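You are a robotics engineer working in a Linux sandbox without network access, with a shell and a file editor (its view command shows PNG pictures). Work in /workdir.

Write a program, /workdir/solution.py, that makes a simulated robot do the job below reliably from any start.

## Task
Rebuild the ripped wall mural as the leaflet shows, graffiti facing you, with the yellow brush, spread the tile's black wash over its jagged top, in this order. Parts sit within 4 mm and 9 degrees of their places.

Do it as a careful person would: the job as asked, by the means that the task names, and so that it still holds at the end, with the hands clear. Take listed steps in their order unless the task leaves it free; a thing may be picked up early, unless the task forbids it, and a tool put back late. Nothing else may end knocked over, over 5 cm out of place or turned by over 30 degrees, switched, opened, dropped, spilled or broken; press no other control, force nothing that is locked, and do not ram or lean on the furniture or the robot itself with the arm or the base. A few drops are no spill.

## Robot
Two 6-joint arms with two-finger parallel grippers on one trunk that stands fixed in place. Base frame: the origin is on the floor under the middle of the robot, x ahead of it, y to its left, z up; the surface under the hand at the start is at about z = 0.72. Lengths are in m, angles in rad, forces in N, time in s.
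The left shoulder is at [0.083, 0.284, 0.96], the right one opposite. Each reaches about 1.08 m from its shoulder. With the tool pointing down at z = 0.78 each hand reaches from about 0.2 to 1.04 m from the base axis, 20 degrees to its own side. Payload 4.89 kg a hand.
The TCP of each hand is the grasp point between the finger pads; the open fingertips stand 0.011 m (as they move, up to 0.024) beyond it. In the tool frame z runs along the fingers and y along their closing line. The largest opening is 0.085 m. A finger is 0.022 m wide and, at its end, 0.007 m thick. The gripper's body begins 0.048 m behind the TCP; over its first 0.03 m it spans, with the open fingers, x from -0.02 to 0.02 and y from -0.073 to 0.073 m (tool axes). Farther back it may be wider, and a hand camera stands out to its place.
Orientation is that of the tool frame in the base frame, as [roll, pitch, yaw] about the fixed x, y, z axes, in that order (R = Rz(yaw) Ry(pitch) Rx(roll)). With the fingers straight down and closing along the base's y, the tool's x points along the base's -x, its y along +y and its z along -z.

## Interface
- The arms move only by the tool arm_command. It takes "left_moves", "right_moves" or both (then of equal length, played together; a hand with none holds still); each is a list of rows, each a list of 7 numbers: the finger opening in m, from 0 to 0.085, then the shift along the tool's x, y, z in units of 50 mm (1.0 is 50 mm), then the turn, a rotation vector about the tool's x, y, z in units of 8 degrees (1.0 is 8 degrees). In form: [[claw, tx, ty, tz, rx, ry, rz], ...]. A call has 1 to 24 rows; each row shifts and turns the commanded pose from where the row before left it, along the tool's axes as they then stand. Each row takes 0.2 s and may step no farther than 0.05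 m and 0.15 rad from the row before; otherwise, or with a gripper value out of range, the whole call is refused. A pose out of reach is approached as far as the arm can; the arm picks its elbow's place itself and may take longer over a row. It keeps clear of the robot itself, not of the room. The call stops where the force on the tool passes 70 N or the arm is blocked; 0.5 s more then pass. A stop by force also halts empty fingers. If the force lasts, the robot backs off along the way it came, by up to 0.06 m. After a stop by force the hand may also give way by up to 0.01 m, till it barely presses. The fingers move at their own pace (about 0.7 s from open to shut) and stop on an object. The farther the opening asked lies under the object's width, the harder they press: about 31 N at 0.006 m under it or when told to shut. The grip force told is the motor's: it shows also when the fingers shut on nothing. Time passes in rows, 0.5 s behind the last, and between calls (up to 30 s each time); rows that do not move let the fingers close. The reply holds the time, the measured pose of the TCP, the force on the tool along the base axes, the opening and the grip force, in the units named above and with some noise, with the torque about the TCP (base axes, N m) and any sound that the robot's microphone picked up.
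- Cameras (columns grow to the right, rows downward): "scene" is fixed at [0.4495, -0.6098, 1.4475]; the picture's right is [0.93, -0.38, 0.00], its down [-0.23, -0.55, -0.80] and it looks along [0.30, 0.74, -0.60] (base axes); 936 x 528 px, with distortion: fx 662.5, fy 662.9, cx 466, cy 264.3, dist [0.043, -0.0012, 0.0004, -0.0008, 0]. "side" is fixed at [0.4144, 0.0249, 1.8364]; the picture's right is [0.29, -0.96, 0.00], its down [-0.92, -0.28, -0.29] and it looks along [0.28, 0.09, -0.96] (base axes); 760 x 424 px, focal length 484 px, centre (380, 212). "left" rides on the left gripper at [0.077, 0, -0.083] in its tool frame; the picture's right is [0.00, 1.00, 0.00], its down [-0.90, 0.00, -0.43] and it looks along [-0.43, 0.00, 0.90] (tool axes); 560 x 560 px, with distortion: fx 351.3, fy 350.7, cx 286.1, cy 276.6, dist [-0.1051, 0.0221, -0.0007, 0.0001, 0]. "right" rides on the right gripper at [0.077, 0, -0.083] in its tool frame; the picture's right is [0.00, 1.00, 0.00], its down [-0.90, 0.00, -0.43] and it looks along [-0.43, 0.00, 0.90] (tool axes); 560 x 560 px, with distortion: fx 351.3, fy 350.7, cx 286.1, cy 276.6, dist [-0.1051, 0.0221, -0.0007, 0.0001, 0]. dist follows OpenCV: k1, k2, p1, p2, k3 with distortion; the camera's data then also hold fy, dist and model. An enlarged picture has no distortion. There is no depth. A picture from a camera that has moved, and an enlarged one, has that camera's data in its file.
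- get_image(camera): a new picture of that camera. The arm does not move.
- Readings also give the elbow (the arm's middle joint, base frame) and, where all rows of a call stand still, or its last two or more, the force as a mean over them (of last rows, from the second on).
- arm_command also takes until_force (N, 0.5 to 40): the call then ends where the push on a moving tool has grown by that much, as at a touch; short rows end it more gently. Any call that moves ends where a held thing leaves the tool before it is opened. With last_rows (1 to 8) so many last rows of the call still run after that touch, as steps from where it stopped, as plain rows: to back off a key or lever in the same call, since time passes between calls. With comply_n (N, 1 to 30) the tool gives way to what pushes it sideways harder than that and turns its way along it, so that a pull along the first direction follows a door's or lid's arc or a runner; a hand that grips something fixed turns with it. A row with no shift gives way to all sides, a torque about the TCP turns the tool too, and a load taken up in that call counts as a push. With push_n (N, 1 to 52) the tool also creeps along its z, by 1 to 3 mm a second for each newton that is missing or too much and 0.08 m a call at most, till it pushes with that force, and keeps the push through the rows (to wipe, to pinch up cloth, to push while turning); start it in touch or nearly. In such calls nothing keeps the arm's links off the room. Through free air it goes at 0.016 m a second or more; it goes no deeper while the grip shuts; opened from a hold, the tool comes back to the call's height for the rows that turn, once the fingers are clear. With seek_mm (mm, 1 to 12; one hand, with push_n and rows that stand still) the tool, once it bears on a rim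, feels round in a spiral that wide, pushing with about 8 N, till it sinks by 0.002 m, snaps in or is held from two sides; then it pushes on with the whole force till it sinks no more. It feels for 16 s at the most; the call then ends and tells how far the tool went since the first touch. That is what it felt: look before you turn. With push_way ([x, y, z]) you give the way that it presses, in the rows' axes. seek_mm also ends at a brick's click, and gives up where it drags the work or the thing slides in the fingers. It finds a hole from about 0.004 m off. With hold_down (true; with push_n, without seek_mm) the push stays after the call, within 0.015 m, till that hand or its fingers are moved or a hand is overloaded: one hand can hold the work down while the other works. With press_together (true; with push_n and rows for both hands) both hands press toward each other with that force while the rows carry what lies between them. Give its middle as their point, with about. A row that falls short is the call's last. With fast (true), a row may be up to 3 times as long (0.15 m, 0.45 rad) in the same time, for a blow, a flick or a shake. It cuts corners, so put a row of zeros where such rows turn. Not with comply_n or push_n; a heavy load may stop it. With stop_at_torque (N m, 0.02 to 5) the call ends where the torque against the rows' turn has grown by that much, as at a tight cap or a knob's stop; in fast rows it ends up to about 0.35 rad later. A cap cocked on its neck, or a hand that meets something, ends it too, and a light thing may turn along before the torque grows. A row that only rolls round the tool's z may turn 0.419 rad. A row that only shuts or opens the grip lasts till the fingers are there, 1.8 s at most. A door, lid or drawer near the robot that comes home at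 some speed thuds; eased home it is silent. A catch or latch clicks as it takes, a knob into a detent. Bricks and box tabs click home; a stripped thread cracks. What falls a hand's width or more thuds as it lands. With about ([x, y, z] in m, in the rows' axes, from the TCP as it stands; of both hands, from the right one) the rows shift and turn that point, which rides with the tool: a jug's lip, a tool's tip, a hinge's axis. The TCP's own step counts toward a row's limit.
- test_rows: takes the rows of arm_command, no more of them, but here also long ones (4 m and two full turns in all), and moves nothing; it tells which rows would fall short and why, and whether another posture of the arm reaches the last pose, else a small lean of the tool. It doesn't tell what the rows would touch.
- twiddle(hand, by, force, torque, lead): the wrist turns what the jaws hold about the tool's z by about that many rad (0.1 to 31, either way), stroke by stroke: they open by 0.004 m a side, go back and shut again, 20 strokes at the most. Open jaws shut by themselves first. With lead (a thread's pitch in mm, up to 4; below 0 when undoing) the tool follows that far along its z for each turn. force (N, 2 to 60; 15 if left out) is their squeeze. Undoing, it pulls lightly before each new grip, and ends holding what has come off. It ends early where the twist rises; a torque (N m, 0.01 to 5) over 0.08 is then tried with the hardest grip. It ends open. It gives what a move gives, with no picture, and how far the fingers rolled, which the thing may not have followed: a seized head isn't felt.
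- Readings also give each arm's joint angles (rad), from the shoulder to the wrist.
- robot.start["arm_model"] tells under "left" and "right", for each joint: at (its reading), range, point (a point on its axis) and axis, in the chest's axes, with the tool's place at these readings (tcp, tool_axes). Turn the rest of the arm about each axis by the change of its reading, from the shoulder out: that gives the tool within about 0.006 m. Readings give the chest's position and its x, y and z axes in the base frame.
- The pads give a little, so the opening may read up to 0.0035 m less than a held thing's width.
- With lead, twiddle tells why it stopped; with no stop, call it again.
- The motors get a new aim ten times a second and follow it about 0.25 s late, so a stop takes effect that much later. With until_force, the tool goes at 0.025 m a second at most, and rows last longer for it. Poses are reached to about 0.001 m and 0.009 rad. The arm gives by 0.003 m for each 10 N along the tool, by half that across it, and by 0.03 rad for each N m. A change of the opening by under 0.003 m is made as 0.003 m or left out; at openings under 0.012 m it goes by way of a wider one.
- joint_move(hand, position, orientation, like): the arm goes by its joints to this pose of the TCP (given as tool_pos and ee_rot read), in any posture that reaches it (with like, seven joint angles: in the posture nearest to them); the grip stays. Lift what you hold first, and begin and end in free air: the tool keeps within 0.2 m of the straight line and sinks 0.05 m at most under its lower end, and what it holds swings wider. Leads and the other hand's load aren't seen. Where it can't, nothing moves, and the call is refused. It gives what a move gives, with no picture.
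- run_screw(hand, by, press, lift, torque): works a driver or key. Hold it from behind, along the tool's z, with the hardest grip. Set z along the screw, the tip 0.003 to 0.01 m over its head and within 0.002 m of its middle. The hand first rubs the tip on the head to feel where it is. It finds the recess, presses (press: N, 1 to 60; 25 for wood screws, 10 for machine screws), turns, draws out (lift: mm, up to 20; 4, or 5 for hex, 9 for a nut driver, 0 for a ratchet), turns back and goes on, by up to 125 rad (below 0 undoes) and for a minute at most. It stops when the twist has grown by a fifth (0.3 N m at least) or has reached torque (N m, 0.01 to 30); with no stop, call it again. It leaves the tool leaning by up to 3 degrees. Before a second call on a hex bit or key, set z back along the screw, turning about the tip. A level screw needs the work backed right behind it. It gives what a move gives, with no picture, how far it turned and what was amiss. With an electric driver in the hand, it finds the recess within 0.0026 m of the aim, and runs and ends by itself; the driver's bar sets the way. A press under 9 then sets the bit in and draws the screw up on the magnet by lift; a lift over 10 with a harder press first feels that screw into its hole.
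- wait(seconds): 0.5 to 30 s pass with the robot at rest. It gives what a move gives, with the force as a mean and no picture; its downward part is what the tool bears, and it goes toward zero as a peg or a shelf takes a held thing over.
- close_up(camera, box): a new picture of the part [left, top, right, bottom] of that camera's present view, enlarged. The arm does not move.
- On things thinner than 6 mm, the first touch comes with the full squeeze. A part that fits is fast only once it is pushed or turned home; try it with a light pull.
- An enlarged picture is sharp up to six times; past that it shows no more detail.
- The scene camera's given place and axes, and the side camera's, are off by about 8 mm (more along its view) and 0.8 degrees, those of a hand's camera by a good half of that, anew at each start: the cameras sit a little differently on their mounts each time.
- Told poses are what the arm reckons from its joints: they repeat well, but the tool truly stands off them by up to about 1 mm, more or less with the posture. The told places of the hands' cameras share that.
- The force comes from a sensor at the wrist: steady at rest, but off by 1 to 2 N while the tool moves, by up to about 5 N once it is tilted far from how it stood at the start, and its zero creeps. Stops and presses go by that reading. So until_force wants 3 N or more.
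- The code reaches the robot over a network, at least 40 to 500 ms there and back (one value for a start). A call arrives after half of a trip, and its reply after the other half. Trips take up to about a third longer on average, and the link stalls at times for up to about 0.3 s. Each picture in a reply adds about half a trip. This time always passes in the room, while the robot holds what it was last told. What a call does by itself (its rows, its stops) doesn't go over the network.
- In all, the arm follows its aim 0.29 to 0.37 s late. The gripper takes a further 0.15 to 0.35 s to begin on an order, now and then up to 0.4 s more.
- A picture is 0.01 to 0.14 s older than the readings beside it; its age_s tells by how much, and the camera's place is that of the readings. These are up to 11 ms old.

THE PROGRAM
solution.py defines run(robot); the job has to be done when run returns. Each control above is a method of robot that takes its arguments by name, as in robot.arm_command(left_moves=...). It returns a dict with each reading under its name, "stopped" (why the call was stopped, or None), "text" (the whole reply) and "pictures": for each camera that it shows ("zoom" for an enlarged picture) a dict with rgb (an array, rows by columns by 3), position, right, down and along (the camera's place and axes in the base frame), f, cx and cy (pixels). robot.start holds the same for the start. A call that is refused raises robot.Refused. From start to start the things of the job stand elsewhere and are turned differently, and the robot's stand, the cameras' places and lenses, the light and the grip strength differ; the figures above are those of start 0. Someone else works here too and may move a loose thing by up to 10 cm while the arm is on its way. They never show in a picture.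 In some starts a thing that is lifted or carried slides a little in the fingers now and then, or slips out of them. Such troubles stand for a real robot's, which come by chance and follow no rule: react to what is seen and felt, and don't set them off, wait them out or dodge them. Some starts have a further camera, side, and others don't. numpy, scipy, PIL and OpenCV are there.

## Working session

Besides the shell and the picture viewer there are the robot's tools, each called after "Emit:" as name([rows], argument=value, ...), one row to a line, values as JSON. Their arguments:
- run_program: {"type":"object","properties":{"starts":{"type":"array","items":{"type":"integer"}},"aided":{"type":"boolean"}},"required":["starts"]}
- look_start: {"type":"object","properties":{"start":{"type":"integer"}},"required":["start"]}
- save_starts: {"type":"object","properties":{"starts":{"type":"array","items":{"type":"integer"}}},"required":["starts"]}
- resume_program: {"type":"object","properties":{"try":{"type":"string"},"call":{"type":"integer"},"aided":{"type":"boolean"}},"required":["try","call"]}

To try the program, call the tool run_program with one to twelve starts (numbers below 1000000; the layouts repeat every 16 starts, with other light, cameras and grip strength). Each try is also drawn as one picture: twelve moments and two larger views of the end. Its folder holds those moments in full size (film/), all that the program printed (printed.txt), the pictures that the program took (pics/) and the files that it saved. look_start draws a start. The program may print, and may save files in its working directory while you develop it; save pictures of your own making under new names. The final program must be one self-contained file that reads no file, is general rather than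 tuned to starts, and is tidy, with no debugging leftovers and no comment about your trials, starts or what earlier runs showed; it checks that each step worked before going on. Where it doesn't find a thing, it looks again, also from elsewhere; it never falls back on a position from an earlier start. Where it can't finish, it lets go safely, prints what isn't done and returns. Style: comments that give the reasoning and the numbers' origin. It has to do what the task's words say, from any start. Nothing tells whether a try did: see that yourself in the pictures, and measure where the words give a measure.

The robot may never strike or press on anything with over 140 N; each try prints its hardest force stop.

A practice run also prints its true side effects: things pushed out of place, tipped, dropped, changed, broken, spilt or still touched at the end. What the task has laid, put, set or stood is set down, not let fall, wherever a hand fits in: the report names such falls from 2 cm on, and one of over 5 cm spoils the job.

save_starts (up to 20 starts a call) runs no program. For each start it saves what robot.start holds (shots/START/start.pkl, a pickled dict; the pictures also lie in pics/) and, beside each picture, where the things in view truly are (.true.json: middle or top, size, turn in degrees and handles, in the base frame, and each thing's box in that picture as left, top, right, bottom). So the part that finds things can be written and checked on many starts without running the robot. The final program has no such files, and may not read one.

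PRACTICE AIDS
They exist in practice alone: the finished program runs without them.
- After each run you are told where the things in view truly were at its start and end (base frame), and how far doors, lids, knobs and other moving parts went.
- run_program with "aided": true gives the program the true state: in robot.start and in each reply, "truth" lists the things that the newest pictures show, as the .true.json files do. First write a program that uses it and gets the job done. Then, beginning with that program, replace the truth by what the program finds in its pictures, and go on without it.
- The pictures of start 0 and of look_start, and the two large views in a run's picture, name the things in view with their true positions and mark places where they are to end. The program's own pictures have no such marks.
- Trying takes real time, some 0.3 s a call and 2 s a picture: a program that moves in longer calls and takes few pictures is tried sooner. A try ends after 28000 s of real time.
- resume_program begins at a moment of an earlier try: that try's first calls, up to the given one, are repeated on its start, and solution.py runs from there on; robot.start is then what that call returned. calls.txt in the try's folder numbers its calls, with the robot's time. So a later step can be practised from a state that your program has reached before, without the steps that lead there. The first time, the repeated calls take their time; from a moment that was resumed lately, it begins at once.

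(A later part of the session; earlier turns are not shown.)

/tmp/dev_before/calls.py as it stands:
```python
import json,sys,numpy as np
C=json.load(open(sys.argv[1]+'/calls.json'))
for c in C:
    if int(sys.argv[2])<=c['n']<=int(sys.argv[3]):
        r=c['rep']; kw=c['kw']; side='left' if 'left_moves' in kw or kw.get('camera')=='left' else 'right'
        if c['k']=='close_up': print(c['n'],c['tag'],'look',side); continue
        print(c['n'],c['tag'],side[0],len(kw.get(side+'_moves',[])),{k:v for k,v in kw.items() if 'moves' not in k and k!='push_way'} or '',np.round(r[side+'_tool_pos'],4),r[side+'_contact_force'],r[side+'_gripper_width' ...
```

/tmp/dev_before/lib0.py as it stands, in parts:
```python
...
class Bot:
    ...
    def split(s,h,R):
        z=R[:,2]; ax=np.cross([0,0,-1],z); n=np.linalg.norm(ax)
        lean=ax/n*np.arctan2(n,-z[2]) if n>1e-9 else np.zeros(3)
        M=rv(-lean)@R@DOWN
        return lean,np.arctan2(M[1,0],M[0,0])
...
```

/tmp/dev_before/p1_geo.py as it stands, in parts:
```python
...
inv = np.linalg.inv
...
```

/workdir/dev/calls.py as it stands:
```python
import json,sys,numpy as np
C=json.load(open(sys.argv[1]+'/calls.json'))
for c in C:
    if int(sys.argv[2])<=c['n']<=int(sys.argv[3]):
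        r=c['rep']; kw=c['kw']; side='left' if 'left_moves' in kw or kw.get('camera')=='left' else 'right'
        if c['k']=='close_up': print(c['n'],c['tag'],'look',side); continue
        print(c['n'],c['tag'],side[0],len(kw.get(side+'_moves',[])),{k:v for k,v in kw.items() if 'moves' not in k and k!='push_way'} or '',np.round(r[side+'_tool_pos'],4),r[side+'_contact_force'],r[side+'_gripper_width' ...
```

Emit:
run_program(starts=[2,15,13,7], aided=true)

```text
start 2: the program ran to its end; ended at 844 s after 355 calls; force stops 0; side effects: none; picture: runs/032_start2/film.png
truly, at the start (base frame, m): blue wall piece middle [0.925, -0.197, 0.743], turned -94.0 degrees; green wall piece middle [0.785, 0.237, 0.744], turned -111.0 degrees; red wall piece middle [0.623, 0.145, 0.741], turned -174.0 degrees; purple wall piece middle [0.876, 0.182, 0.741], turned -147.0 degrees; yellow wall piece middle [0.89, 0.352, 0.741], turned 37.0 degrees; small wall piece middle [0.922, 0.076, 0.736], turned -65.0 degrees; jagged wall top middle [0.66, 0.279, 0.748], turned -128.0 degrees; yellow brush middle [0.661, -0.052, 0.744], turned -53.0 degrees; wash tile middle [0.65, -0.25, 0.724], turned -87.0 degrees; brush rest middle [0.655, -0.045, 0.732], turned -53.0 degrees
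truly, at the end (base frame, m): blue wall piece middle [0.82, 0.06, 0.763], turned -90.0 degrees; green wall piece middle [0.82, -0.021, 0.764], turned -90.0 degrees; red wall piece middle [0.821, 0.083, 0.799], turned -90.0 degrees; purple wall piece middle [0.82, -0.043, 0.799], turned -90.0 degrees; yellow wall piece middle [0.82, 0.02, 0.799], turned -90.0 degrees; small wall piece middle [0.82, -0.041, 0.836], turned -90.0 degrees; jagged wall top middle [0.82, 0.039, 0.848], turned 90.0 degrees; yellow brush middle [0.663, -0.051, 0.744], turned -54.0 degrees; mould plate middle [0.71, -0.48, 0.75], turned -90.0 degrees; mould plate middle [0.71, -0.524, 0.75], turned -90.0 degrees; mould plate middle [0.71, -0.436, 0.75], turned -90.0 degrees; mould plate middle [0.71, -0.568, 0.75], turned -90.0 degrees
28|67s cal True [0.8192 0.0209] -90.07 [[-5.3, -1.0, 2.3], [-7.6, 3.9, 0.9]] 25 cpu 1
62|134s survey 34 cpu 16 184 blue[-1.4 -1.2 0.0|0.7] green[-1.0 -0.8 0.0|0.6] red[-0.5 -0.9 0.0|-0.2] purple[0.3 -1.0 0.0|0.2] yellow[-0.3 0.5 0.0|-0.5] small[-0.6 -0.3 0.0|-0.6] jagged[2.0 1.5 0.0|-0.4] tile[-1.7 0.0 4.0|90.3] brush[0.4 -0.1 0.0|-0.4]
62|134s no way to place 0.0 -0.053 0
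62|134s no way to place 0.03 -0.054 1
62|134s no way to place -0.03 -0.053 0
62|134s no way to place 0.06 -0.053 0
62|134s no way to place -0.06 -0.053 0
83|180s blue r c2.6 lean10 hover [-1.4 -0.4 0.0|0.3] n7 mount n7 | h 1 [-0.6 -0.7 0.0|-1.1]
103|224s green r c1.6 lean40 hover [-1.2 -0.7 0.0|0.3] n5 mount n8 | h 1 [-1.9 -0.8 0.0|-0.1]
124|268s red l c0.0 lean-0 hover [-1.3 -1.3 0.0|-0.0] n6 mount n8 | h 0 [-0.3 -0.7 0.0|-0.1]
146|312s purple l c0.0 lean-0 hover [-1.3 -1.5 0.0|0.7] n7 mount n8 | h 0 [-0.9 0.1 0.0|0.9]
169|358s yellow l c0.0 lean-0 hover [-0.3 0.0 0.0|-0.5] n7 mount n8 | h 1 [-0.4 0.2 0.0|-0.1]
192|402s small l c2.4 lean10 hover [-0.1 0.4 0.0|0.4] n9 mount n7 | h 0 [0.1 -0.8 0.0|0.9]
214|443s jagged l c0.0 lean-0 hover [0.7 1.0 0.0|-0.5] n7 mount n8 | h 1 [0.5 0.3 0.0|-0.1]
tip [60.3 64.2] 232|481s cover None
tip [60.7 63.1] tip [61.9 61.7] 283|638s cover 0.985
tip [61.6 62. ] tip [61.6 61.9] tip [61.6 61.7] 342|813s cover 1.0
351|834s brush tilt 9/0 d [-1. -0.  0.] off home [1.4 2.3 0. ]
The mural is rebuilt and its top is washed.
355|844s end

start 15: the program ran to its end; ended at 1618 s after 632 calls; force stops 0; side effects: none; picture: runs/032_start15/film.png
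truly, at the start (base frame, m): blue wall piece middle [0.873, -0.088, 0.743], turned 35.0 degrees; green wall piece middle [0.809, 0.356, 0.744], turned -114.0 degrees; red wall piece middle [0.778, -0.181, 0.741], turned -131.0 degrees; purple wall piece middle [1.033, 0.316, 0.741], turned -42.0 degrees; yellow wall piece middle [0.696, 0.168, 0.741], turned -84.0 degrees; small wall piece middle [0.78, -0.088, 0.736], turned 74.0 degrees; jagged wall top middle [0.663, 0.275, 0.748], turned 23.0 degrees; yellow brush middle [0.629, 0.08, 0.744], turned -93.0 degrees; wash tile middle [0.65, -0.15, 0.724], turned -87.0 degrees; mould plate middle [0.71, -0.292, 0.75], turned -90.0 degrees; mould plate middle [0.71, -0.336, 0.75], turned -90.0 degrees; brush rest middle [0.63, 0.09, 0.732], turned -93.0 degrees; mould plate middle [0.71, -0.38, 0.75], turned -90.0 degrees; plate holder middle [0.71, -0.38, 0.727], turned -90.0 degrees
truly, at the end (base frame, m): blue wall piece middle [0.82, 0.161, 0.763], turned -90.0 degrees; green wall piece middle [0.821, 0.08, 0.764], turned -90.0 degrees; red wall piece middle [0.821, 0.184, 0.799], turned -90.0 degrees; purple wall piece middle [0.82, 0.058, 0.799], turned -90.0 degrees; yellow wall piece middle [0.82, 0.121, 0.799], turned -90.0 degrees; small wall piece middle [0.82, 0.059, 0.836], turned -90.0 degrees; jagged wall top middle [0.82, 0.139, 0.848], turned 89.0 degrees; yellow brush middle [0.631, 0.079, 0.744], turned -93.0 degrees; mould plate middle [0.71, -0.468, 0.75], turned -90.0 degrees; mould plate middle [0.71, -0.424, 0.75], turned -90.0 degrees
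 to place 0.03 -0.054 1
62|159s no way to place -0.03 -0.053 0
62|159s no way to place 0.06 -0.053 0
62|159s no way to place -0.06 -0.053 0
83|221s blue l c1.6 lean40 hover [1.8 0.4 0.0|0.2] n6 mount n8 | h 1 [-0.9 0.1 0.0|-0.2]
   STOP 95 ['build:green', 'mount'] stopped in row 4 (left hand): the held thing left the tool; the commanded pose is now the measured one
the green piece is not in the fingers any more; looking again
121|300s survey 24 cpu 11 191 greentilt 90/90 d [-2. -1.  0.] red[-0.3 -0.9 0.0|-0.1] purple[1.0 0.1 0.0|-0.2] yellow[-0.6 0.3 0.0|-0.5] small[0.6 0.5 0.0|-0.0] jagged[-1.3 -0.9 0.0|-0.4] tile[-1.1 0.2 4.0|90.1] brush[-0.7 0.7 0.0|0.0]
121|300s green l c0.2 lean-40 FERRY [0.77 0.42] w41
142|358s green l c0.0 lean43 FERRY [0.74 0.4 ] w34
the green piece binds on its rods; looking again
241|581s survey 23 cpu 10 180 green[-0.7 -0.1 0.0|-0.8] red[-0.1 -0.5 0.0|0.5] purple[0.5 -1.2 0.0|-1.2] yellow[-0.7 -0.1 0.0|-0.2] small[0.2 -0.0 0.0|0.2] jagged[-0.8 -0.7 0.0|0.1] tile[-0.6 0.4 4.0|90.1] brush[-0.5 0.4 0.0|0.6]
279|675s green l c1.9 lean20 hover [-1.4 0.6 0.0|-0.7] n5 mount n26 | h 2 [0.7 -1.2 0.0|-0.2]
303|734s red r c1.7 lean30 hover [-0.7 -0.4 0.0|0.0] n9 mount n8 | h 0 [0.3 -0.9 0.0|-0.2]
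324|788s purple l c0.7 lean20 hover [0.3 1.1 0.0|-0.6] n7 mount n7 | h 1 [0.7 -0.2 0.0|-0.2]
343|832s yellow l c0.2 lean-0 hover [-1.5 0.5 0.0|-0.7] n5 mount n7 | h 2 [0.2 -0.0 0.0|-0.2]
364|881s small l c0.6 lean-0 hover [1.5 -0.3 0.0|-0.7] n6 mount n8 | h 1 [0.7 -0.2 0.0|-0.2]
383|924s jagged l c0.0 lean-0 hover [-1.1 -1.1 0.0|-0.4] n5 mount n7 | h 2 [-0.9 0.0 0.0|-0.2]
tip [59.5 65.8] 399|964s cover None
tip [59.8 64.8]    STOP 417 ['paint', 'stroke'] stopped in row 12 (left hand): the held thing left the tool; the commanded pose is now the measured one
    417 ['paint', 'stroke'] ['heard: thud']
the brush is not in the fingers any more; looking again
445|1080s survey 27 cpu 6 216 tile[-0.6 0.3 4.0|90.1] brush[-0.1 0.5 1.0|0.1]
445|1080s GATHER ('left', 1.9, array([-0.02, -0.  ,  0.02]))
461|1116s brush tilt 9/0 d [-1.  1.  0.] off home [-0.9 -0.7  0. ]
tip [57.1 64.7] tip [54.6 65. ] 507|1262s cover 0.998
tip [51.7 65.6] tip [42.2 69.7] the brush has shifted in the fingers; looking again
572|1432s survey 31 cpu 4 188 tile[-1.1 0.2 4.0|90.0] brushtilt 9/0 d [-0.  0.  0.]
tip [60.6 63.9] tip [56.3 61.9] 620|1584s cover 0.983
630|1610s brush tilt 9/0 d [-0.  1.  0.] off home [1.7 2.2 0. ]
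The mural is rebuilt and its top is washed.
632|1618s end

start 13: the program ran to its end; ended at 1136 s after 461 calls; force stops 0; side effects: none; picture: runs/032_start13/film.png
truly, at the start (base frame, m): blue wall piece middle [0.86, -0.188, 0.743], turned -60.0 degrees; green wall piece middle [0.736, 0.241, 0.744], turned -74.0 degrees; red wall piece middle [0.858, 0.014, 0.741], turned 51.0 degrees; purple wall piece middle [0.834, 0.307, 0.741], turned 8.0 degrees; yellow wall piece middle [0.992, 0.394, 0.741], turned 12.0 degrees; small wall piece middle [0.783, -0.206, 0.736], turned -10.0 degrees; jagged wall top middle [0.624, 0.258, 0.748], turned -46.0 degrees; yellow brush middle [0.624, 0.051, 0.744], turned -99.0 degrees; wash tile middle [0.6, -0.25, 0.724], turned -87.0 degrees; mould plate middle [0.66, -0.392, 0.75], turned -90.0 degrees; brush rest middle [0.625, 0.061, 0.732], turned -99.0 degrees
truly, at the end (base frame, m): blue wall piece middle [0.771, 0.06, 0.763], turned -90.0 degrees; green wall piece middle [0.771, -0.02, 0.764], turned -90.0 degrees; red wall piece middle [0.771, 0.084, 0.799], turned -90.0 degrees; purple wall piece middle [0.771, -0.042, 0.799], turned -90.0 degrees; yellow wall piece middle [0.77, 0.021, 0.799], turned -90.0 degrees; small wall piece middle [0.77, -0.041, 0.836], turned -90.0 degrees; jagged wall top middle [0.77, 0.039, 0.848], turned 90.0 degrees; yellow brush middle [0.625, 0.049, 0.744], turned -99.0 degrees; mould plate middle [0.66, -0.48, 0.75], turned -90.0 degrees; mould plate middle [0.66, -0.524, 0.75], turned -90.0 degrees; mould plate middle [0.66, -0.436, 0.75], turned -90.0 degrees; mould plate middle [0.66, -0.568, 0.75], turned -90.0 degrees; mould plate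 middle [0.66, -0.392, 0.75], turned -90.0 degrees; plate holder middle [0.66, -0.48, 0.727], turned -90.0 degrees
28|71s cal True [0.7703 0.0204] -90.16 [[-2.8, -3.3, -3.1], [-0.9, -1.3, 4.0]] 25 cpu 1
66|166s survey 38 cpu 17 177 blue[-0.1 0.4 0.0|0.1] green[-0.1 0.8 0.0|-0.6] red[-0.4 -0.2 0.0|0.6] purple[1.2 -0.1 0.0|-0.2] yellow[0.2 -1.0 0.0|-0.4] small[0.6 0.6 0.0|0.0] jagged[0.1 -1.4 0.0|-0.5] tile[-0.8 0.6 4.0|-179.8] brush[0.8 0.3 0.0|-0.7]
66|166s no way to place 0.0 -0.053 0
66|166s no way to place 0.03 -0.054 1
66|166s no way to place -0.03 -0.053 0
66|166s no way to place 0.06 -0.053 0
66|166s no way to place -0.06 -0.053 0
86|214s blue l c1.7 lean30 hover [1.5 1.7 0.0|-0.0] n6 mount n7 | h 2 [0.0 -0.6 0.0|-0.2]
109|269s green r c1.7 lean30 hover [-0.8 0.1 0.0|-0.3] n8 mount n8 | h 1 [0.6 -0.8 0.0|-0.2]
130|319s red l c0.5 lean-0 hover [-0.3 -0.7 0.0|0.2] n7 mount n7 | h 1 [0.2 -0.6 0.0|-0.2]
149|360s purple l c0.0 lean-0 hover [0.7 0.3 0.0|0.2] n5 mount n7 | h 1 [0.6 -0.9 0.0|-0.2]
171|408s yellow l c0.7 lean-10 hover [-0.2 0.4 0.0|-0.5] n6 mount n9 | h 1 [-0.9 0.3 0.0|-0.2]
   STOP 184 ['build:small', 'mount'] stopped in row 6 (right hand): the held thing left the tool; the commanded pose is now the measured one
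    184 ['build:small', 'mount'] ['heard: thud']
the small piece is not in the fingers any more; looking again
208|472s survey 22 cpu 9 165 smalltilt 90/90 d [-0.  0.  0.] jagged[0.2 -1.4 0.0|-0.4] tile[-0.7 0.7 4.0|-179.8] brush[0.1 0.3 0.0|-0.2]
208|472s small r c0.4 lean60 FERRY [ 0.69 -0.15] w36
227|519s small l c0.2 lean-30 FERRY [ 0.72 -0.18] w36
the small piece does not show where it was set down; looking again
276|617s survey 29 cpu 8 165 small[0.5 0.4 0.0|-0.5] jagged[-0.2 -1.3 0.0|-0.2] tile[-1.1 0.3 4.0|-179.8] brush[0.3 0.1 0.0|-0.2]
297|667s small l c0.6 lean-0 hover [-0.0 0.6 0.0|-0.7] n7 mount n7 | h 1 [-0.4 -0.9 0.0|-0.2]
323|723s jagged l c0.0 lean-0 hover [-0.4 -1.9 0.0|-0.5] n9 mount n10 | h 1 [-1.0 0.4 0.0|-1.2]
tip [59.4 65.2] 341|763s cover None
tip [57.2 63.5] tip [58.4 61.9] 391|925s cover 0.99
tip [57.1 63.5] tip [57.  62.9] tip [51.1 65.9] 450|1109s cover 0.994
459|1130s brush tilt 9/0 d [-1.  1.  0.] off home [2.8 1.5 0. ]
The mural is rebuilt and its top is washed.
461|1136s end

start 7: the program ran to its end; ended at 1164 s after 436 calls; force stops 0; side effects: none; picture: runs/032_start7/film.png
truly, at the start (base frame, m): blue wall piece middle [0.767, -0.156, 0.743], turned 11.0 degrees; green wall piece middle [0.717, 0.196, 0.744], turned -60.0 degrees; red wall piece middle [0.656, -0.149, 0.741], turned 77.0 degrees; purple wall piece middle [0.915, 0.095, 0.741], turned -83.0 degrees; yellow wall piece middle [0.596, 0.302, 0.741], turned 121.0 degrees; small wall piece middle [0.827, -0.284, 0.736], turned 108.0 degrees; jagged wall top middle [0.852, 0.301, 0.748], turned 57.0 degrees; yellow brush middle [0.661, 0.015, 0.744], turned -82.0 degrees; wash tile middle [0.65, -0.25, 0.724], turned -87.0 degrees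; brush rest middle [0.659, 0.025, 0.732], turned -82.0 degrees; mould plate middle [0.71, -0.392, 0.75], turned -90.0 degrees; mould plate middle [0.71, -0.436, 0.75], turned -90.0 degrees
truly, at the end (base frame, m): blue wall piece middle [0.82, 0.061, 0.763], turned -90.0 degrees; green wall piece middle [0.82, -0.02, 0.764], turned -90.0 degrees; red wall piece middle [0.821, 0.084, 0.799], turned -90.0 degrees; purple wall piece middle [0.82, -0.042, 0.799], turned -90.0 degrees; yellow wall piece middle [0.82, 0.021, 0.799], turned -90.0 degrees; small wall piece middle [0.82, -0.041, 0.836], turned -90.0 degrees; jagged wall top middle [0.821, 0.039, 0.848], turned 90.0 degrees; yellow brush middle [0.66, 0.015, 0.744], turned -82.0 degrees; mould plate middle [0.71, -0.48, 0.75], turned -90.0 degrees; mould plate middle [0.71, -0.524, 0.75], turned -90.0 degrees; mould plate middle [0.71, -0.436, 0.75], turned -90.0 degrees; mould plate middle [0.71, -0.568, 0.75], turned -90.0 degrees
29|78s cal True [0.8195 0.021 ] -89.83 [[-4.2, -3.2, -6.1], [-1.4, 4.9, -4.4]] 26 cpu 1
66|172s survey 37 cpu 15 193 blue[0.2 2.0 0.0|-0.1] green[-1.5 -0.0 0.0|-0.1] red[2.2 0.3 0.0|0.2] purple[-1.5 -0.7 0.0|-0.8] yellow[0.9 -0.2 0.0|-0.3] small[2.8 -0.9 0.0|0.5] jagged[-0.4 -0.8 0.0|0.9] tile[-2.0 0.7 4.0|90.4] brush[0.5 -0.5 0.0|-0.0]
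66|172s no way to place 0.0 -0.053 0
66|172s no way to place 0.03 -0.054 1
66|172s no way to place -0.03 -0.053 0
66|172s no way to place 0.06 -0.053 0
66|172s no way to place -0.06 -0.053 0
95|250s blue l c1.6 lean40 hover [0.3 0.9 0.0|0.3] n8 mount n14 | h 1 [0.4 0.4 0.0|0.2]
118|308s green r c1.7 lean30 hover [-1.0 0.4 0.0|0.3] n8 mount n8 | h 1 [0.0 -0.3 0.0|0.2]
the red piece is not where it was seen; looking again
149|374s survey 25 cpu 12 174 red[-24.6 -0.2 18.4|178.8] purple[-1.4 -0.9 0.0|-0.4] yellow[0.5 -0.0 0.0|-0.3] small[2.4 -0.9 0.0|0.2] jagged[-0.1 -0.9 0.0|0.8] tile[-1.5 0.8 4.0|90.3] brush[-0.2 -0.0 0.0|-0.1]
149|374s red l c0.7 lean-35 FERRY [0.71 0.14] w34
the red piece is not where it was seen; looking again
180|458s survey 27 cpu 11 200 red[1.9 0.5 0.0|0.3] purple[-1.4 -0.9 0.0|-0.1] yellow[0.7 -0.2 0.0|-0.3] small[3.0 -0.7 0.0|0.5] jagged[-0.6 -0.5 0.0|0.8] tile[-2.1 0.5 4.0|90.4] brush[-1.1 -0.3 0.0|0.2]
207|522s red l c0.0 lean-0 hover [1.2 1.1 0.0|-0.0] n9 mount n11 | h 0 [-0.4 -0.7 0.0|0.2]
226|565s purple l c1.7 lean-0 hover [-0.8 -0.9 0.0|-0.0] n5 mount n7 | h 0 [0.0 -0.3 0.0|0.2]
252|625s yellow l c0.0 lean-0 hover [0.1 0.3 0.0|-0.4] n8 mount n11 | h 1 [-0.5 -0.5 0.0|0.2]
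276|681s small r c0.6 lean-0 hover [0.9 -0.3 0.0|-0.4] n9 mount n8 | h 0 [0.0 -0.3 0.0|0.2]
301|737s jagged l c0.0 lean-0 hover [0.4 -0.6 0.0|0.7] n11 mount n7 | h 1 [0.4 -0.5 0.0|0.2]
tip [61.3 63.8] 318|779s cover None
tip [61.1 63.7] tip [58.7 64.2] 367|945s cover 0.998
tip [58.4 63. ] tip [57.2 62.5] tip [54.5 62. ] 423|1130s cover 1.0
432|1152s brush tilt 9/0 d [ 1. -0.  0.] off home [ 0.5 -0.7  0. ]
The mural is rebuilt and its top is washed.
436|1164s end
```

```bash
cd /workdir && python3 dev/calls.py runs/032_start15 158 278 | cut -c1-170
```

```text
158 build:green view_face:green l 12  [0.675  0.2857 0.8947] [0.5, 0.0, -0.2] 0.0564 0.1 
159 build:green view_face:green look left
160 build:green close_in:green l 6  [0.7344 0.4151 0.8466] [0.7, 0.4, 0.3] 0.0525 0.0 
161 build:green close_in:green look left
162 build:green close_in:green l 1  [0.7343 0.4166 0.8295] [0.2, -0.1, 0.2] 0.0525 0.0 
163 build:green close_in:green l 11 {'until_force': 6} [0.7337 0.4162 0.7776] [-0.3, -0.1, -0.1] 0.0525 0.1 
164 build:green close_in:green look left
165 build:green l 1  [0.7338 0.4162 0.7777] [-0.1, -0.2, -0.1] 0.0372 0.1 
166 build:green l 1  [0.7338 0.4162 0.7777] [0.0, -0.2, 0.1] 0.0343 0.1 
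167 build:green l 1  [0.7338 0.4162 0.7777] [0.0, -0.2, 0.1] 0.0341 14.1 
168 build:green l 1  [0.7338 0.4164 0.7818] [0.2, -0.2, -0.3] 0.0341 13.5 
169 build:green l 5  [0.7333 0.4164 0.8475] [0.1, -0.3, -0.1] 0.0341 13.9 
170 build:green mount l 13  [0.8184 0.0956 0.9457] [0.1, -0.3, -0.1] 0.0341 13.9 
171 build:green mount l 5  [0.8195 0.0957 0.9308] [0.5, -0.5, 0.2] 0.0341 13.5 
172 build:green mount l 24 {'until_force': 6} [0.8199 0.0966 0.9152] [0.5, 0.5, -0.5] 0.0341 13.9 stopped in row 14 (left hand): the force on the tool changed
173 build:green mount l 2  [0.8197 0.0963 0.9315] [0.6, 0.1, -0.4] 0.0341 13.7 
174 build:green mount l 1  [0.8201 0.0947 0.9311] [0.3, 0.1, -0.6] 0.0341 13.8 
175 build:green mount l 24 {'until_force': 6} [0.8205 0.0953 0.9157] [0.4, 0.1, -0.4] 0.0341 13.7 stopped in row 14 (left hand): the force on the tool changed
176 build:green mount l 2  [0.8201 0.0948 0.9318] [0.5, -0.1, -0.2] 0.0341 13.7 
177 build:green mount l 1  [0.8202 0.0969 0.9305] [0.2, -0.1, -0.4] 0.0341 13.8 
178 build:green mount l 24 {'until_force': 6} [0.8199 0.0971 0.9136] [0.3, -0.1, -0.3] 0.0341 13.5 stopped in row 15 (left hand): the force on the tool changed
179 build:green mount l 2  [0.8192 0.097  0.9313] [0.2, 0.4, -0.7] 0.0341 13.9 
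180 build:green mount l 1  [0.8213 0.0956 0.9306] [0.2, -0.2, -0.2] 0.0341 14.0 
181 build:green mount l 24 {'until_force': 6} [0.8215 0.0971 0.9112] [0.2, -0.2, -0.4] 0.0341 13.8 stopped in row 17 (left hand): the force on the tool changed
182 build:green mount l 2  [0.8218 0.0962 0.9315] [0.1, 0.0, -0.5] 0.0341 13.9 
183 build:green mount l 2  [0.8179 0.0962 0.9314] [0.1, -0.2, -0.4] 0.0341 13.6 
184 build:green mount l 24 {'until_force': 6} [0.8186 0.096  0.9092] [0.0, 0.3, -0.7] 0.0341 13.5 stopped in row 18 (left hand): the force on the tool changed
185 build:green mount l 3  [0.8185 0.0961 0.9317] [0.1, 0.1, -0.5] 0.0341 13.3 
186 build:green mount l 1  [0.8207 0.0947 0.9301] [0.0, 0.1, -0.4] 0.0341 13.9 
187 build:green mount l 24 {'until_force': 6} [0.8206 0.0952 0.9068] [-0.2, -0.4, 0.2] 0.0341 13.9 stopped in row 21 (left hand): the force on the tool changed
188 build:green mount l 3  [0.8211 0.095  0.9309] [0.1, 0.2, -0.8] 0.0341 13.9 
189 build:green mount l 1  [0.8204 0.0974 0.9315] [0.4, -0.1, -0.4] 0.0341 13.8 
190 build:green mount l 24 {'until_force': 6} [0.8204 0.0976 0.9029] [0.4, 0.0, -0.2] 0.0341 14.1 stopped in row 23 (left hand): the force on the tool changed
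191 build:green mount l 3  [0.8202 0.0969 0.9313] [0.1, -0.1, -0.5] 0.0341 13.7 
192 build:green mount l 1  [0.8194 0.0951 0.9312] [0.1, -0.2, -0.1] 0.0341 14.2 
193 build:green mount l 24 {'until_force': 6} [0.8192 0.0954 0.8998] [-0.1, 0.0, -0.9] 0.0341 14.1 stopped in row 24 (left hand): the force on the tool changed
194 build:green mount l 4  [0.8194 0.0953 0.931 ] [0.0, 0.4, -0.8] 0.0341 13.9 
195 build:green mount l 1  [0.8183 0.0975 0.9314] [0.0, -0.3, -0.8] 0.0341 13.6 
196 build:green mount l 24 {'until_force': 6} [0.818  0.0969 0.8989] [0.6, -0.6, 0.4] 0.0341 13.1 stopped in row 24 (left hand): the force on the tool changed
197 build:green mount l 4  [0.8182 0.0968 0.931 ] [0.3, 0.0, -0.3] 0.0341 13.9 
198 build:green mount l 2  [0.8195 0.0936 0.9304] [0.1, -0.3, -0.5] 0.0341 13.3 
199 build:green mount l 24 {'until_force': 6} [0.82   0.0953 0.8966] [0.6, 3.5, 4.0] 0.0341 14.2 
200 build:green mount l 2 {'until_force': 6} [0.8202 0.0958 0.8941] [-0.8, 5.5, 4.4] 0.0341 14.0 
201 build:green mount l 17 {'until_force': 10} [0.8207 0.0949 0.8897] [0.5, -0.1, -0.1] 0.0341 13.4 stopped in row 4 (left hand): the force on the tool changed 
202 build:green mount l 1  [0.8199 0.0938 0.8896] [0.5, -0.1, -0.1] 0.0341 14.2 
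203 build:green mount l 16 {'until_force': 10} [0.82   0.0938 0.8847] [0.7, -0.5, -0.1] 0.0341 13.2 stopped in row 4 (left hand): the force on the tool changed 
204 build:green mount l 1  [0.8201 0.0938 0.8851] [0.5, -0.5, -0.5] 0.0341 13.6 
205 build:green mount l 15 {'until_force': 10} [0.8199 0.0938 0.8826] [0.6, -0.3, -0.2] 0.0341 14.0 stopped in row 3 (left hand): the force on the tool changed 
206 build:green mount l 1  [0.8199 0.0938 0.8831] [0.5, -0.5, -0.6] 0.0341 13.8 
207 build:green mount l 15 {'until_force': 10} [0.8199 0.0937 0.8809] [-0.2, -0.1, 0.1] 0.0341 13.9 stopped in row 4 (left hand): the force on the tool changed 
208 build:green mount l 1  [0.8199 0.0937 0.881 ] [0.1, 0.0, -0.6] 0.0341 13.6 
209 build:green mount l 14 {'until_force': 10} [0.82   0.0936 0.8807] [0.2, -0.2, 0.2] 0.0341 13.8 stopped in row 3 (left hand): the force on the tool changed 
210 build:green mount l 1  [0.82   0.0937 0.8808] [-0.2, 0.0, -0.5] 0.0341 13.4 
211 build:green l 1  [0.82   0.0937 0.8808] [0.2, -0.1, -0.5] 0.0341 13.7 
212 build:green l 6  [0.8202 0.0939 0.9998] [0.4, 0.4, -0.6] 0.0341 13.4 
213 build:green set_down l 12  [0.7351 0.4168 0.8474] [0.3, -0.2, -0.1] 0.0341 13.5 
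214 build:green set_down l 12 {'until_force': 6} [0.7354 0.4169 0.7929] [0.7, 0.0, -0.5] 0.0341 13.4 
215 build:green set_down l 16 {'until_force': 4} [0.7352 0.4169 0.7685] [0.2, 0.2, -0.5] 0.0341 13.5 
216 build:green set_down l 1  [0.7351 0.4169 0.7686] [0.4, -0.1, 0.2] 0.0528 0.1 
217 build:green set_down l 6  [0.7342 0.4161 0.8477] [0.3, 0.0, 0.2] 0.0528 0.0 
218 retreat l 8  [0.734  0.4161 0.9996] [0.4, -0.4, -0.5] 0.0528 0.0 
219 survey l 11  [0.4201 0.4217 1.0805] [0.5, -0.1, -0.2] 0.0528 0.1 
220 survey r 13  [ 0.6637 -0.1584  1.067 ] [-0.7, -0.3, 0.2] 0.0853 0.1 
221 survey look right
222 survey r 7  [ 0.8438 -0.1588  1.0678] [-0.4, -0.6, -0.2] 0.0853 0.2 
223 survey look right
224 survey r 14  [ 0.8156 -0.0851  1.0666] [-0.3, -0.3, -0.3] 0.0853 0.1 
225 survey look right
226 survey r 7  [ 0.6356 -0.0857  1.0663] [0.1, 0.2, -0.1] 0.0853 0.2 
227 survey look right
228 survey r 14  [ 0.4202 -0.4994  1.0801] [0.0, 0.1, -0.7] 0.0853 0.0 
229 survey l 12  [0.6502 0.1042 1.0679] [0.0, -0.1, 0.2] 0.0528 0.1 
230 survey r 0 {'seconds': 1} [ 0.4206 -0.4994  1.08  ] [-0.4, 0.1, 0.0] 0.0853 0.0 
231 survey look left
232 survey l 7  [0.8316 0.1046 1.0667] [-0.1, -0.1, 0.2] 0.0528 0.0 
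233 survey look left
234 survey l 7  [0.8452 0.3    1.0667] [0.0, -0.4, 0.5] 0.0528 0.1 
235 survey look left
236 survey l 7  [0.6634 0.3006 1.0672] [0.3, 0.1, 0.5] 0.0528 0.0 
237 survey look left
238 survey l 6  [0.6753 0.4598 1.0668] [-0.3, -0.6, 0.0] 0.0528 0.1 
239 survey look left
240 survey l 7  [0.8516 0.439  1.0667] [0.0, -0.3, -0.1] 0.0528 0.0 
241 survey look left
242 build:green close_in:green l 9  [0.7708 0.3492 0.8306] [0.7, 0.6, 0.1] 0.0528 0.0 
243 build:green close_in:green look left
244 build:green close_in:green l 1  [0.7716 0.3503 0.8131] [0.2, 0.5, 0.1] 0.0525 0.1 
245 build:green close_in:green l 11 {'until_force': 6} [0.7721 0.3495 0.7606] [0.4, 0.3, 0.4] 0.0528 0.0 
246 build:green close_in:green look left
247 build:green l 1  [0.7722 0.3495 0.7604] [0.8, 0.5, 0.5] 0.0364 0.0 
248 build:green l 1  [0.7722 0.3495 0.7604] [0.5, 0.4, 0.5] 0.0341 1.0 
249 build:green l 1  [0.7722 0.3495 0.7604] [0.6, 0.3, 0.5] 0.0341 12.9 
250 build:green l 1  [0.7719 0.3496 0.7642] [0.1, 0.3, -0.3] 0.0341 13.1 
251 build:green l 5  [0.7723 0.3496 0.8308] [0.3, 0.3, -0.9] 0.0341 13.3 
252 build:green mount l 13  [0.8185 0.0496 0.9282] [0.5, 0.2, -1.3] 0.0341 13.1 
253 build:green mount l 5  [0.8198 0.05   0.9144] [0.3, 0.0, -0.6] 0.0341 13.5 
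254 build:green mount l 24 {'until_force': 6} [0.8198 0.05   0.9011] [0.6, 0.3, 0.2] 0.0341 13.3 stopped in row 13 (left hand): the force on the tool changed
255 build:green mount l 2  [0.8201 0.0498 0.9138] [-0.1, 0.1, -1.2] 0.0341 13.5 
256 build:green mount l 1  [0.8196 0.0489 0.9146] [-0.2, 0.2, -1.2] 0.0341 13.0 
257 build:green mount l 24 {'until_force': 6} [0.8194 0.0488 0.9011] [0.2, 0.2, 0.0] 0.0341 12.5 stopped in row 13 (left hand): the force on the tool changed
258 build:green mount l 2  [0.8198 0.0487 0.9136] [-0.1, -0.1, -1.5] 0.0341 13.4 
259 build:green mount l 1  [0.8198 0.0512 0.9147] [0.0, 0.3, -1.4] 0.0341 13.2 
260 build:green mount l 24 {'until_force': 6} [0.8192 0.0511 0.901 ] [0.7, 0.6, 0.3] 0.0341 13.4 stopped in row 13 (left hand): the force on the tool changed
261 build:green mount l 2  [0.8191 0.0514 0.9135] [0.4, -0.3, -0.8] 0.0341 13.5 
262 build:green mount l 1  [0.8211 0.05   0.9149] [0.0, -0.1, -0.6] 0.0341 13.1 
263 build:green mount l 24 {'until_force': 6} [0.8211 0.0501 0.9011] [0.4, 0.4, 0.0] 0.0341 13.5 stopped in row 14 (left hand): the force on the tool changed
264 build:green mount l 2  [0.821  0.05   0.9137] [0.2, 0.0, -0.8] 0.0341 13.5 
265 build:green mount l 1  [0.8194 0.0498 0.9147] [0.2, -0.6, -0.9] 0.0341 13.4 
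266 build:green mount l 24 {'until_force': 6} [0.8187 0.0501 0.9012] [0.6, 0.3, 0.6] 0.0341 13.1 stopped in row 13 (left hand): the force on the tool changed
267 build:green mount l 2  [0.8186 0.05   0.9136] [0.2, -0.1, -1.3] 0.0341 13.4 
268 build:green mount l 1  [0.8214 0.0483 0.9145] [-0.2, -0.4, -0.6] 0.0341 13.3 
269 build:green mount l 24 {'until_force': 6} [0.8213 0.0485 0.9013] [0.7, 0.4, 0.1] 0.0341 13.5 stopped in row 13 (left hand): the force on the tool changed
270 build:green mount l 2  [0.8212 0.0482 0.9135] [0.5, 0.4, -1.2] 0.0341 13.4 
271 build:green mount l 2  [0.8211 0.0517 0.9152] [0.7, -0.4, -1.1] 0.0341 13.4 
272 build:green mount l 24 {'until_force': 6} [0.8207 0.0514 0.8803] [0.2, -1.0, 0.4] 0.0341 13.6 
273 build:green mount l 3 {'until_force': 6} [0.821  0.0511 0.876 ] [-0.1, -3.1, 2.4] 0.0341 13.0 
274 build:green mount l 17 {'until_force': 10} [0.821  0.0514 0.7949] [0.5, -0.3, -0.6] 0.0341 14.0 
275 build:green mount l 20 {'until_force': 5} [0.8211 0.0514 0.7805] [0.6, -0.5, 0.2] 0.0341 13.6 stopped in row 19 (left hand): the force on the tool changed
276 build:green mount l 1  [0.8215 0.0522 0.7802] [0.5, 0.1, -0.3] 0.0525 0.1 
277 build:green mount l 8  [0.8211 0.0522 0.9283] [-0.5, 0.2, -0.3] 0.0525 0.1 
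278 build:green height_on_rods:green view_face:green l 7  [0.64   0.0074 0.8566] [0.2, -0.2, -0.8] 0.0525 0.1 
```

```bash
cd /workdir && cat > dev/t_mounts.py <<'E'
import json,glob,numpy as np,sys,collections
from scipy.spatial.transform import Rotation as R
SEAT={'blue':-42,'green':42,'red':-63,'purple':63,'yellow':0,'small':63,'jagged':-21}
tot=collections.Counter(); xs=collections.defaultdict(list)
for f in sorted(glob.glob('/workdir/runs/0[2-9]*/calls.json')):
    C=json.load(open(f)); L=json.load(open(f.replace('calls','log'))); base=np.array([e['base'] for e in L if e['base']][-1])
    grp=[];cur=None
    for c in C:
        if c['tag'].endswith('mount'):
            if cur is None: cur=[]; grp.append(cur)
            cur.append(c)
        else: cur=None
    for g in grp:
        name=g[0]['tag'].split(':')[1].split()[0]
        t=[c for c in g if c['kw'].get('until_force')==6]
        if not t: continue
        side='left' if 'left_moves' in t[0]['kw'] else 'right'
        p=np.array(t[0]['rep'][side+'_tool_pos']); rot=R.from_euler('xyz',t[0]['rep'][side+'_ee_rot']).as_matrix()
        pad=(np.linalg.inv(base)@np.r_[p+rot[:,2]*0.0114,1])[:3]*1000
        z=[c['rep'][side+'_tool_pos'][2]*1000 for c in t if c['rep']['stopped']]
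        binds=sum(1 for c in g if c['kw'].get('until_force')==10 and c['rep']['stopped'])
        tot[len(z)]+=1; xs[name].append(round(pad[0]-SEAT[name]))
        if len(z)>=2 or binds: print(f.split('/')[3],name,side[0],'x %.0f'%(pad[0]-SEAT[name]),'touches',np.round(np.array(z)-z[0],1) if z else [],'binds',binds)
print(sorted(tot.items()))
for k,v in xs.items(): print(k,sorted(collections.Counter((np.round(np.array(v)/6)*6).astype(int).tolist()).items()))
E
python3 dev/t_mounts.py
```

```text
020_start5 blue l x -6 touches [ 0.  -1.1] binds 0Traceback (most recent call last):
  File "/workdir/dev/t_mounts.py", line 6, in <module>
    C=json.load(open(f)); L=json.load(open(f.replace('calls','log'))); base=np.array([e['base'] for e in L if e['base']][-1])
                                                                                     ~~~~~~~~~~~~~~~~~~~~~~~~~~~~~~~~~~~^^^^
IndexError: list index out of range
```

```bash
cd /workdir && sed -i "s/    C=json.load(open(f)); L=json.load(open(f.replace('calls','log'))); base=/    C=json.load(open(f)); L=json.load(open(f.replace('calls','log')))\n    if not any(e['base'] for e in L): continue\n    base=/" dev/t_mounts.py && python3 dev/t_mounts.py
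```

```text
020_start5 blue l x -6 touches [ 0.  -1.1] binds 0
021_start14 green l x 6 touches [ 0.  14.3] binds 0
021_start15 green l x 24 touches [0. 0.] binds 0
022_start14 red l x -1 touches [0.  0.6] binds 0
022_start15 red r x 1 touches [0.  0.3] binds 0
026_start23 red l x 0 touches [ 0.  -1.3] binds 0
026_start25 small l x 1 touches [0.  0.1] binds 0
027_start1 yellow l x 1 touches [0.  0.5] binds 0
029_start29 red l x 1 touches [0. 1.] binds 0
029_start29 purple l x -0 touches [0.  1.6] binds 0
029_start30 green l x 7 touches [  0.    1.3 -13. ] binds 0
029_start30 small l x 0 touches [0.  0.2] binds 0
029_start31 red r x 0 touches [ 0.  -0.3] binds 0
029_start31 jagged l x -1 touches [0.  0.9] binds 0
031_start15 blue l x -7 touches [] binds 4
032_start15 green l x -18 touches [  0.    0.5  -1.6  -4.   -6.   -8.4 -12.3 -15.4 -16.3] binds 5
032_start15 green l x 24 touches [ 0.   0.  -0.1  0.   0.1  0.2] binds 0
032_start7 blue l x -7 touches [] binds 3
[(0, 287), (1, 12), (2, 13), (3, 1), (6, 1), (9, 1)]
blue [(-24, 3), (-18, 14), (-12, 1), (-6, 23), (24, 5)]
green [(-18, 6), (6, 16), (18, 10), (24, 14), (30, 1)]
red [(0, 47)]
purple [(0, 44)]
yellow [(-24, 2), (-6, 4), (0, 38)]
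small [(0, 44)]
jagged [(0, 43)]
```

```bash
cd /workdir && python3 - <<'E'
import json,numpy as np
for r in ('031_start15','032_start7','029_start31','029_start30'):
    print(r)
    for c in json.load(open(f'runs/{r}/calls.json')):
        if c['tag']=='build:blue mount':
            p=c['rep']; s='left'
            print(c['n'],len(c['kw'].get('left_moves',[])),c['kw'].get('until_force'),np.round(p[s+'_tool_pos'],4),p[s+'_ee_rot'],p[s+'_contact_force'],p[s+'_torque'],p[s+'_gripper_width'],p[s+'_grip_force'],(p['stopped'] or '')[:110])
E
```

```text
031_start15
74 24 None [0.8407 0.0434 1.0097] [-3.108, 0.32, 2.719] [0.0, -0.5, -1.0] [0.05, -0.04, 0.03] 0.0341 13.4 
75 23 None [0.8205 0.1758 0.909 ] [3.14, -0.7, -1.576] [0.5, -0.6, 0.8] [0.17, -0.06, 0.0] 0.0341 14.1 
76 5 None [0.8201 0.176  0.895 ] [3.14, -0.7, -1.576] [0.5, -0.7, 0.9] [0.18, -0.06, 0.01] 0.0341 13.5 
77 18 6 [0.8201 0.1763 0.8684] [3.14, -0.703, -1.578] [-0.2, -3.4, 2.9] [0.0, -0.06, -0.01] 0.0341 13.5 
78 16 10 [0.8201 0.1764 0.8649] [-3.14, -0.705, -1.58] [0.4, -1.3, 0.3] [0.15, -0.08, 0.01] 0.0341 13.6 stopped in row 4 (left hand): the force on the tool changed by as much as was asked; the commanded pose now li
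79 1 None [0.8199 0.1761 0.8653] [3.14, -0.693, -1.578] [0.1, -1.2, 0.7] [0.17, -0.07, 0.01] 0.0341 13.4 
80 15 10 [0.8207 0.1757 0.8629] [-3.14, -0.696, -1.58] [1.0, -0.9, 0.7] [0.17, -0.01, -0.04] 0.0341 13.8 stopped in row 4 (left hand): the force on the tool changed by as much as was asked; the commanded pose now li
81 1 None [0.8205 0.1758 0.8632] [-3.14, -0.7, -1.579] [1.7, -3.7, 0.9] [0.09, -0.03, 0.0] 0.0341 14.6 
82 15 10 [0.8205 0.176  0.862 ] [-3.14, -0.696, -1.579] [0.2, -0.8, 0.1] [0.09, -0.06, 0.02] 0.0341 13.4 stopped in row 3 (left hand): the force on the tool changed by as much as was asked; the commanded pose now li
83 1 None [0.8203 0.1761 0.862 ] [-3.14, -0.7, -1.58] [1.2, -3.8, 0.3] [0.05, -0.09, 0.04] 0.0341 14.0 
84 15 10 [0.8204 0.1757 0.857 ] [-3.136, -0.703, -1.583] [1.2, -4.0, -0.1] [0.1, -0.05, 0.0] 0.0341 13.7 stopped in row 4 (left hand): the force on the tool changed by as much as was asked; the commanded pose now li
85 1 None [0.8204 0.1756 0.8571] [3.136, -0.7, -1.571] [-0.6, -3.0, 0.8] [0.02, -0.03, -0.06] 0.0341 13.9 
86 14 10 [0.8202 0.1759 0.7899] [-3.141, -0.695, -1.574] [-0.2, -3.1, 2.0] [0.13, -0.05, -0.04] 0.0341 13.4 
87 20 5 [0.8204 0.1756 0.7732] [-3.141, -0.695, -1.574] [1.1, -0.8, 1.3] [0.04, -0.04, -0.03] 0.0341 13.7 stopped in row 20 (left hand): the force on the tool changed by as much as was asked; the commanded pose now l
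88 1 None [0.8204 0.1756 0.7732] [-3.141, -0.695, -1.574] [0.8, -0.3, 0.4] [0.07, -0.03, -0.02] 0.0525 0.1 
89 7 None [0.8203 0.1757 0.9087] [-3.142, -0.693, -1.573] [0.6, -0.4, 0.7] [0.1, -0.04, -0.02] 0.0525 0.0 
032_start7
80 24 None [ 0.7869 -0.0349  0.9599] [-3.06, 0.433, 2.583] [0.3, -0.5, 0.1] [0.11, 0.07, 0.0] 0.034 13.2 
81 22 None [0.8195 0.0766 0.9098] [-3.137, -0.7, -1.573] [-1.0, 1.6, 2.4] [0.08, -0.05, 0.12] 0.034 13.4 
82 5 None [0.8192 0.0774 0.8943] [-3.137, -0.7, -1.573] [-1.2, 1.6, 1.6] [0.02, -0.09, 0.14] 0.034 12.9 
83 17 6 [0.8191 0.0775 0.87  ] [-3.137, -0.7, -1.573] [-1.4, -1.3, 3.5] [-0.17, -0.11, 0.16] 0.034 13.5 
84 16 10 [0.8192 0.0777 0.8675] [-3.138, -0.695, -1.571] [-1.0, 1.3, 0.9] [-0.02, -0.07, 0.1] 0.034 12.7 stopped in row 4 (left hand): the force on the tool changed by as much as was asked; the commanded pose now li
85 1 None [0.8192 0.0776 0.8677] [-3.138, -0.695, -1.573] [-0.9, 1.4, 0.7] [-0.03, -0.07, 0.11] 0.034 14.1 
86 16 10 [0.8191 0.0775 0.8631] [-3.138, -0.695, -1.571] [-1.0, 1.0, 1.5] [0.03, -0.06, 0.09] 0.034 13.3 stopped in row 4 (left hand): the force on the tool changed by as much as was asked; the commanded pose now li
87 1 None [0.8191 0.0775 0.8634] [-3.138, -0.695, -1.573] [-0.9, 1.2, 1.6] [0.05, -0.05, 0.09] 0.034 13.2 
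88 15 10 [0.819  0.0772 0.8583] [-3.134, -0.702, -1.576] [-0.9, -1.6, 1.1] [0.04, -0.02, 0.07] 0.034 12.5 stopped in row 4 (left hand): the force on the tool changed by as much as was asked; the commanded pose now li
89 1 None [0.8189 0.0772 0.8592] [-3.14, -0.693, -1.572] [-0.9, 0.3, 1.3] [0.09, -0.04, 0.08] 0.034 12.4 
90 14 10 [0.819  0.0769 0.7917] [-3.138, -0.693, -1.572] [-0.8, 1.6, 2.0] [0.03, -0.04, 0.11] 0.034 13.0 
91 21 5 [0.8194 0.0773 0.7726] [-3.138, -0.695, -1.572] [-1.3, 1.2, 1.5] [-0.01, -0.1, 0.15] 0.034 12.8 
92 1 None [0.8194 0.0773 0.7727] [-3.138, -0.693, -1.572] [-1.2, 1.6, 2.2] [0.04, -0.08, 0.13] 0.0529 0.1 
93 7 None [0.8188 0.0776 0.9081] [-3.138, -0.693, -1.572] [-0.5, 1.6, 1.7] [-0.02, -0.01, 0.05] 0.0529 0.1 
029_start31
78 24 None [0.8413 0.0446 1.0084] [-3.107, 0.313, 2.716] [0.5, -1.1, -0.1] [0.11, 0.09, 0.03] 0.034 19.5 
79 23 None [0.8207 0.1767 0.9086] [-3.14, -0.698, -1.578] [-0.7, -0.4, 0.3] [0.09, -0.02, 0.02] 0.034 19.1 
80 5 None [0.8206 0.1767 0.8938] [-3.14, -0.698, -1.578] [-0.9, 0.0, 0.6] [0.09, -0.03, 0.03] 0.034 19.5 
81 18 6 [0.8208 0.177  0.8786] [-3.138, -0.703, -1.579] [0.0, -0.9, 1.2] [0.2, 0.05, -0.04] 0.034 19.9 stopped in row 14 (left hand): the force on the tool changed by as much as was asked; the commanded pose now l
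82 2 None [0.8208 0.1762 0.894 ] [3.136, -0.693, -1.574] [-0.5, -0.4, 0.3] [0.1, 0.03, -0.03] 0.034 18.6 
83 1 None [0.8207 0.1753 0.8939] [3.136, -0.693, -1.574] [-0.7, 0.0, -0.1] [0.01, 0.0, 0.0] 0.034 20.0 
84 18 6 [0.8205 0.175  0.868 ] [3.137, -0.693, -1.572] [-0.7, -0.4, 0.7] [0.14, 0.01, 0.01] 0.034 19.0 
85 16 10 [0.8208 0.1744 0.7918] [3.138, -0.694, -1.574] [-1.7, -3.1, 3.2] [0.1, 0.02, 0.0] 0.034 19.3 
86 23 5 [0.821  0.1748 0.7745] [3.138, -0.693, -1.574] [0.1, -1.0, 1.0] [0.18, 0.05, -0.05] 0.034 18.8 stopped in row 21 (left hand): the force on the tool changed by as much as was asked; the commanded pose now l
87 1 None [0.8209 0.1756 0.7742] [3.136, -0.693, -1.574] [0.2, -1.0, 1.1] [0.22, 0.1, -0.07] 0.0524 0.0 
88 7 None [0.8209 0.1749 0.9087] [3.138, -0.691, -1.574] [-0.3, -0.2, 0.1] [0.02, 0.04, -0.05] 0.0524 0.1 
029_start30
75 12 None [0.8186 0.2744 0.9089] [3.138, -0.702, -1.569] [-0.7, -0.4, -1.3] [-0.06, -0.11, 0.14] 0.0339 15.2 
76 5 None [0.8185 0.2747 0.8951] [3.138, -0.702, -1.569] [-0.8, -0.4, -1.1] [-0.03, -0.11, 0.14] 0.0339 15.4 
77 18 6 [0.8191 0.2763 0.8789] [3.138, -0.702, -1.569] [-1.1, -0.4, -1.0] [0.0, -0.15, 0.16] 0.0339 14.3 stopped in row 14 (left hand): the force on the tool changed by as much as was asked; the commanded pose now l
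78 2 None [0.8183 0.276  0.8952] [3.138, -0.702, -1.569] [-0.8, 0.2, -1.6] [-0.13, -0.12, 0.1] 0.0339 14.7 
79 1 None [0.8197 0.2735 0.8939] [3.138, -0.702, -1.569] [-0.5, 0.1, -1.2] [-0.1, -0.07, 0.09] 0.0339 15.2 
80 17 6 [0.8199 0.2741 0.87  ] [3.14, -0.707, -1.571] [-1.1, -2.3, 0.6] [-0.24, -0.15, 0.17] 0.0339 15.3 
81 16 10 [0.8194 0.2737 0.7908] [3.14, -0.7, -1.569] [-0.2, -3.6, 1.1] [-0.04, -0.21, 0.14] 0.0339 14.7 
82 21 5 [0.8196 0.2738 0.7753] [3.141, -0.702, -1.571] [0.7, -3.7, 0.1] [-0.03, -0.14, 0.14] 0.0339 15.1 stopped in row 19 (left hand): the force on the tool changed by as much as was asked; the commanded pose now l
83 1 None [0.8192 0.2746 0.7753] [3.141, -0.702, -1.571] [-1.3, -0.2, -1.2] [-0.07, -0.17, 0.16] 0.0523 0.1 
84 7 None [0.82   0.2749 0.9084] [-3.141, -0.7, -1.571] [-1.0, -0.1, -1.2] [-0.1, -0.12, 0.12] 0.0523 0.1 
```

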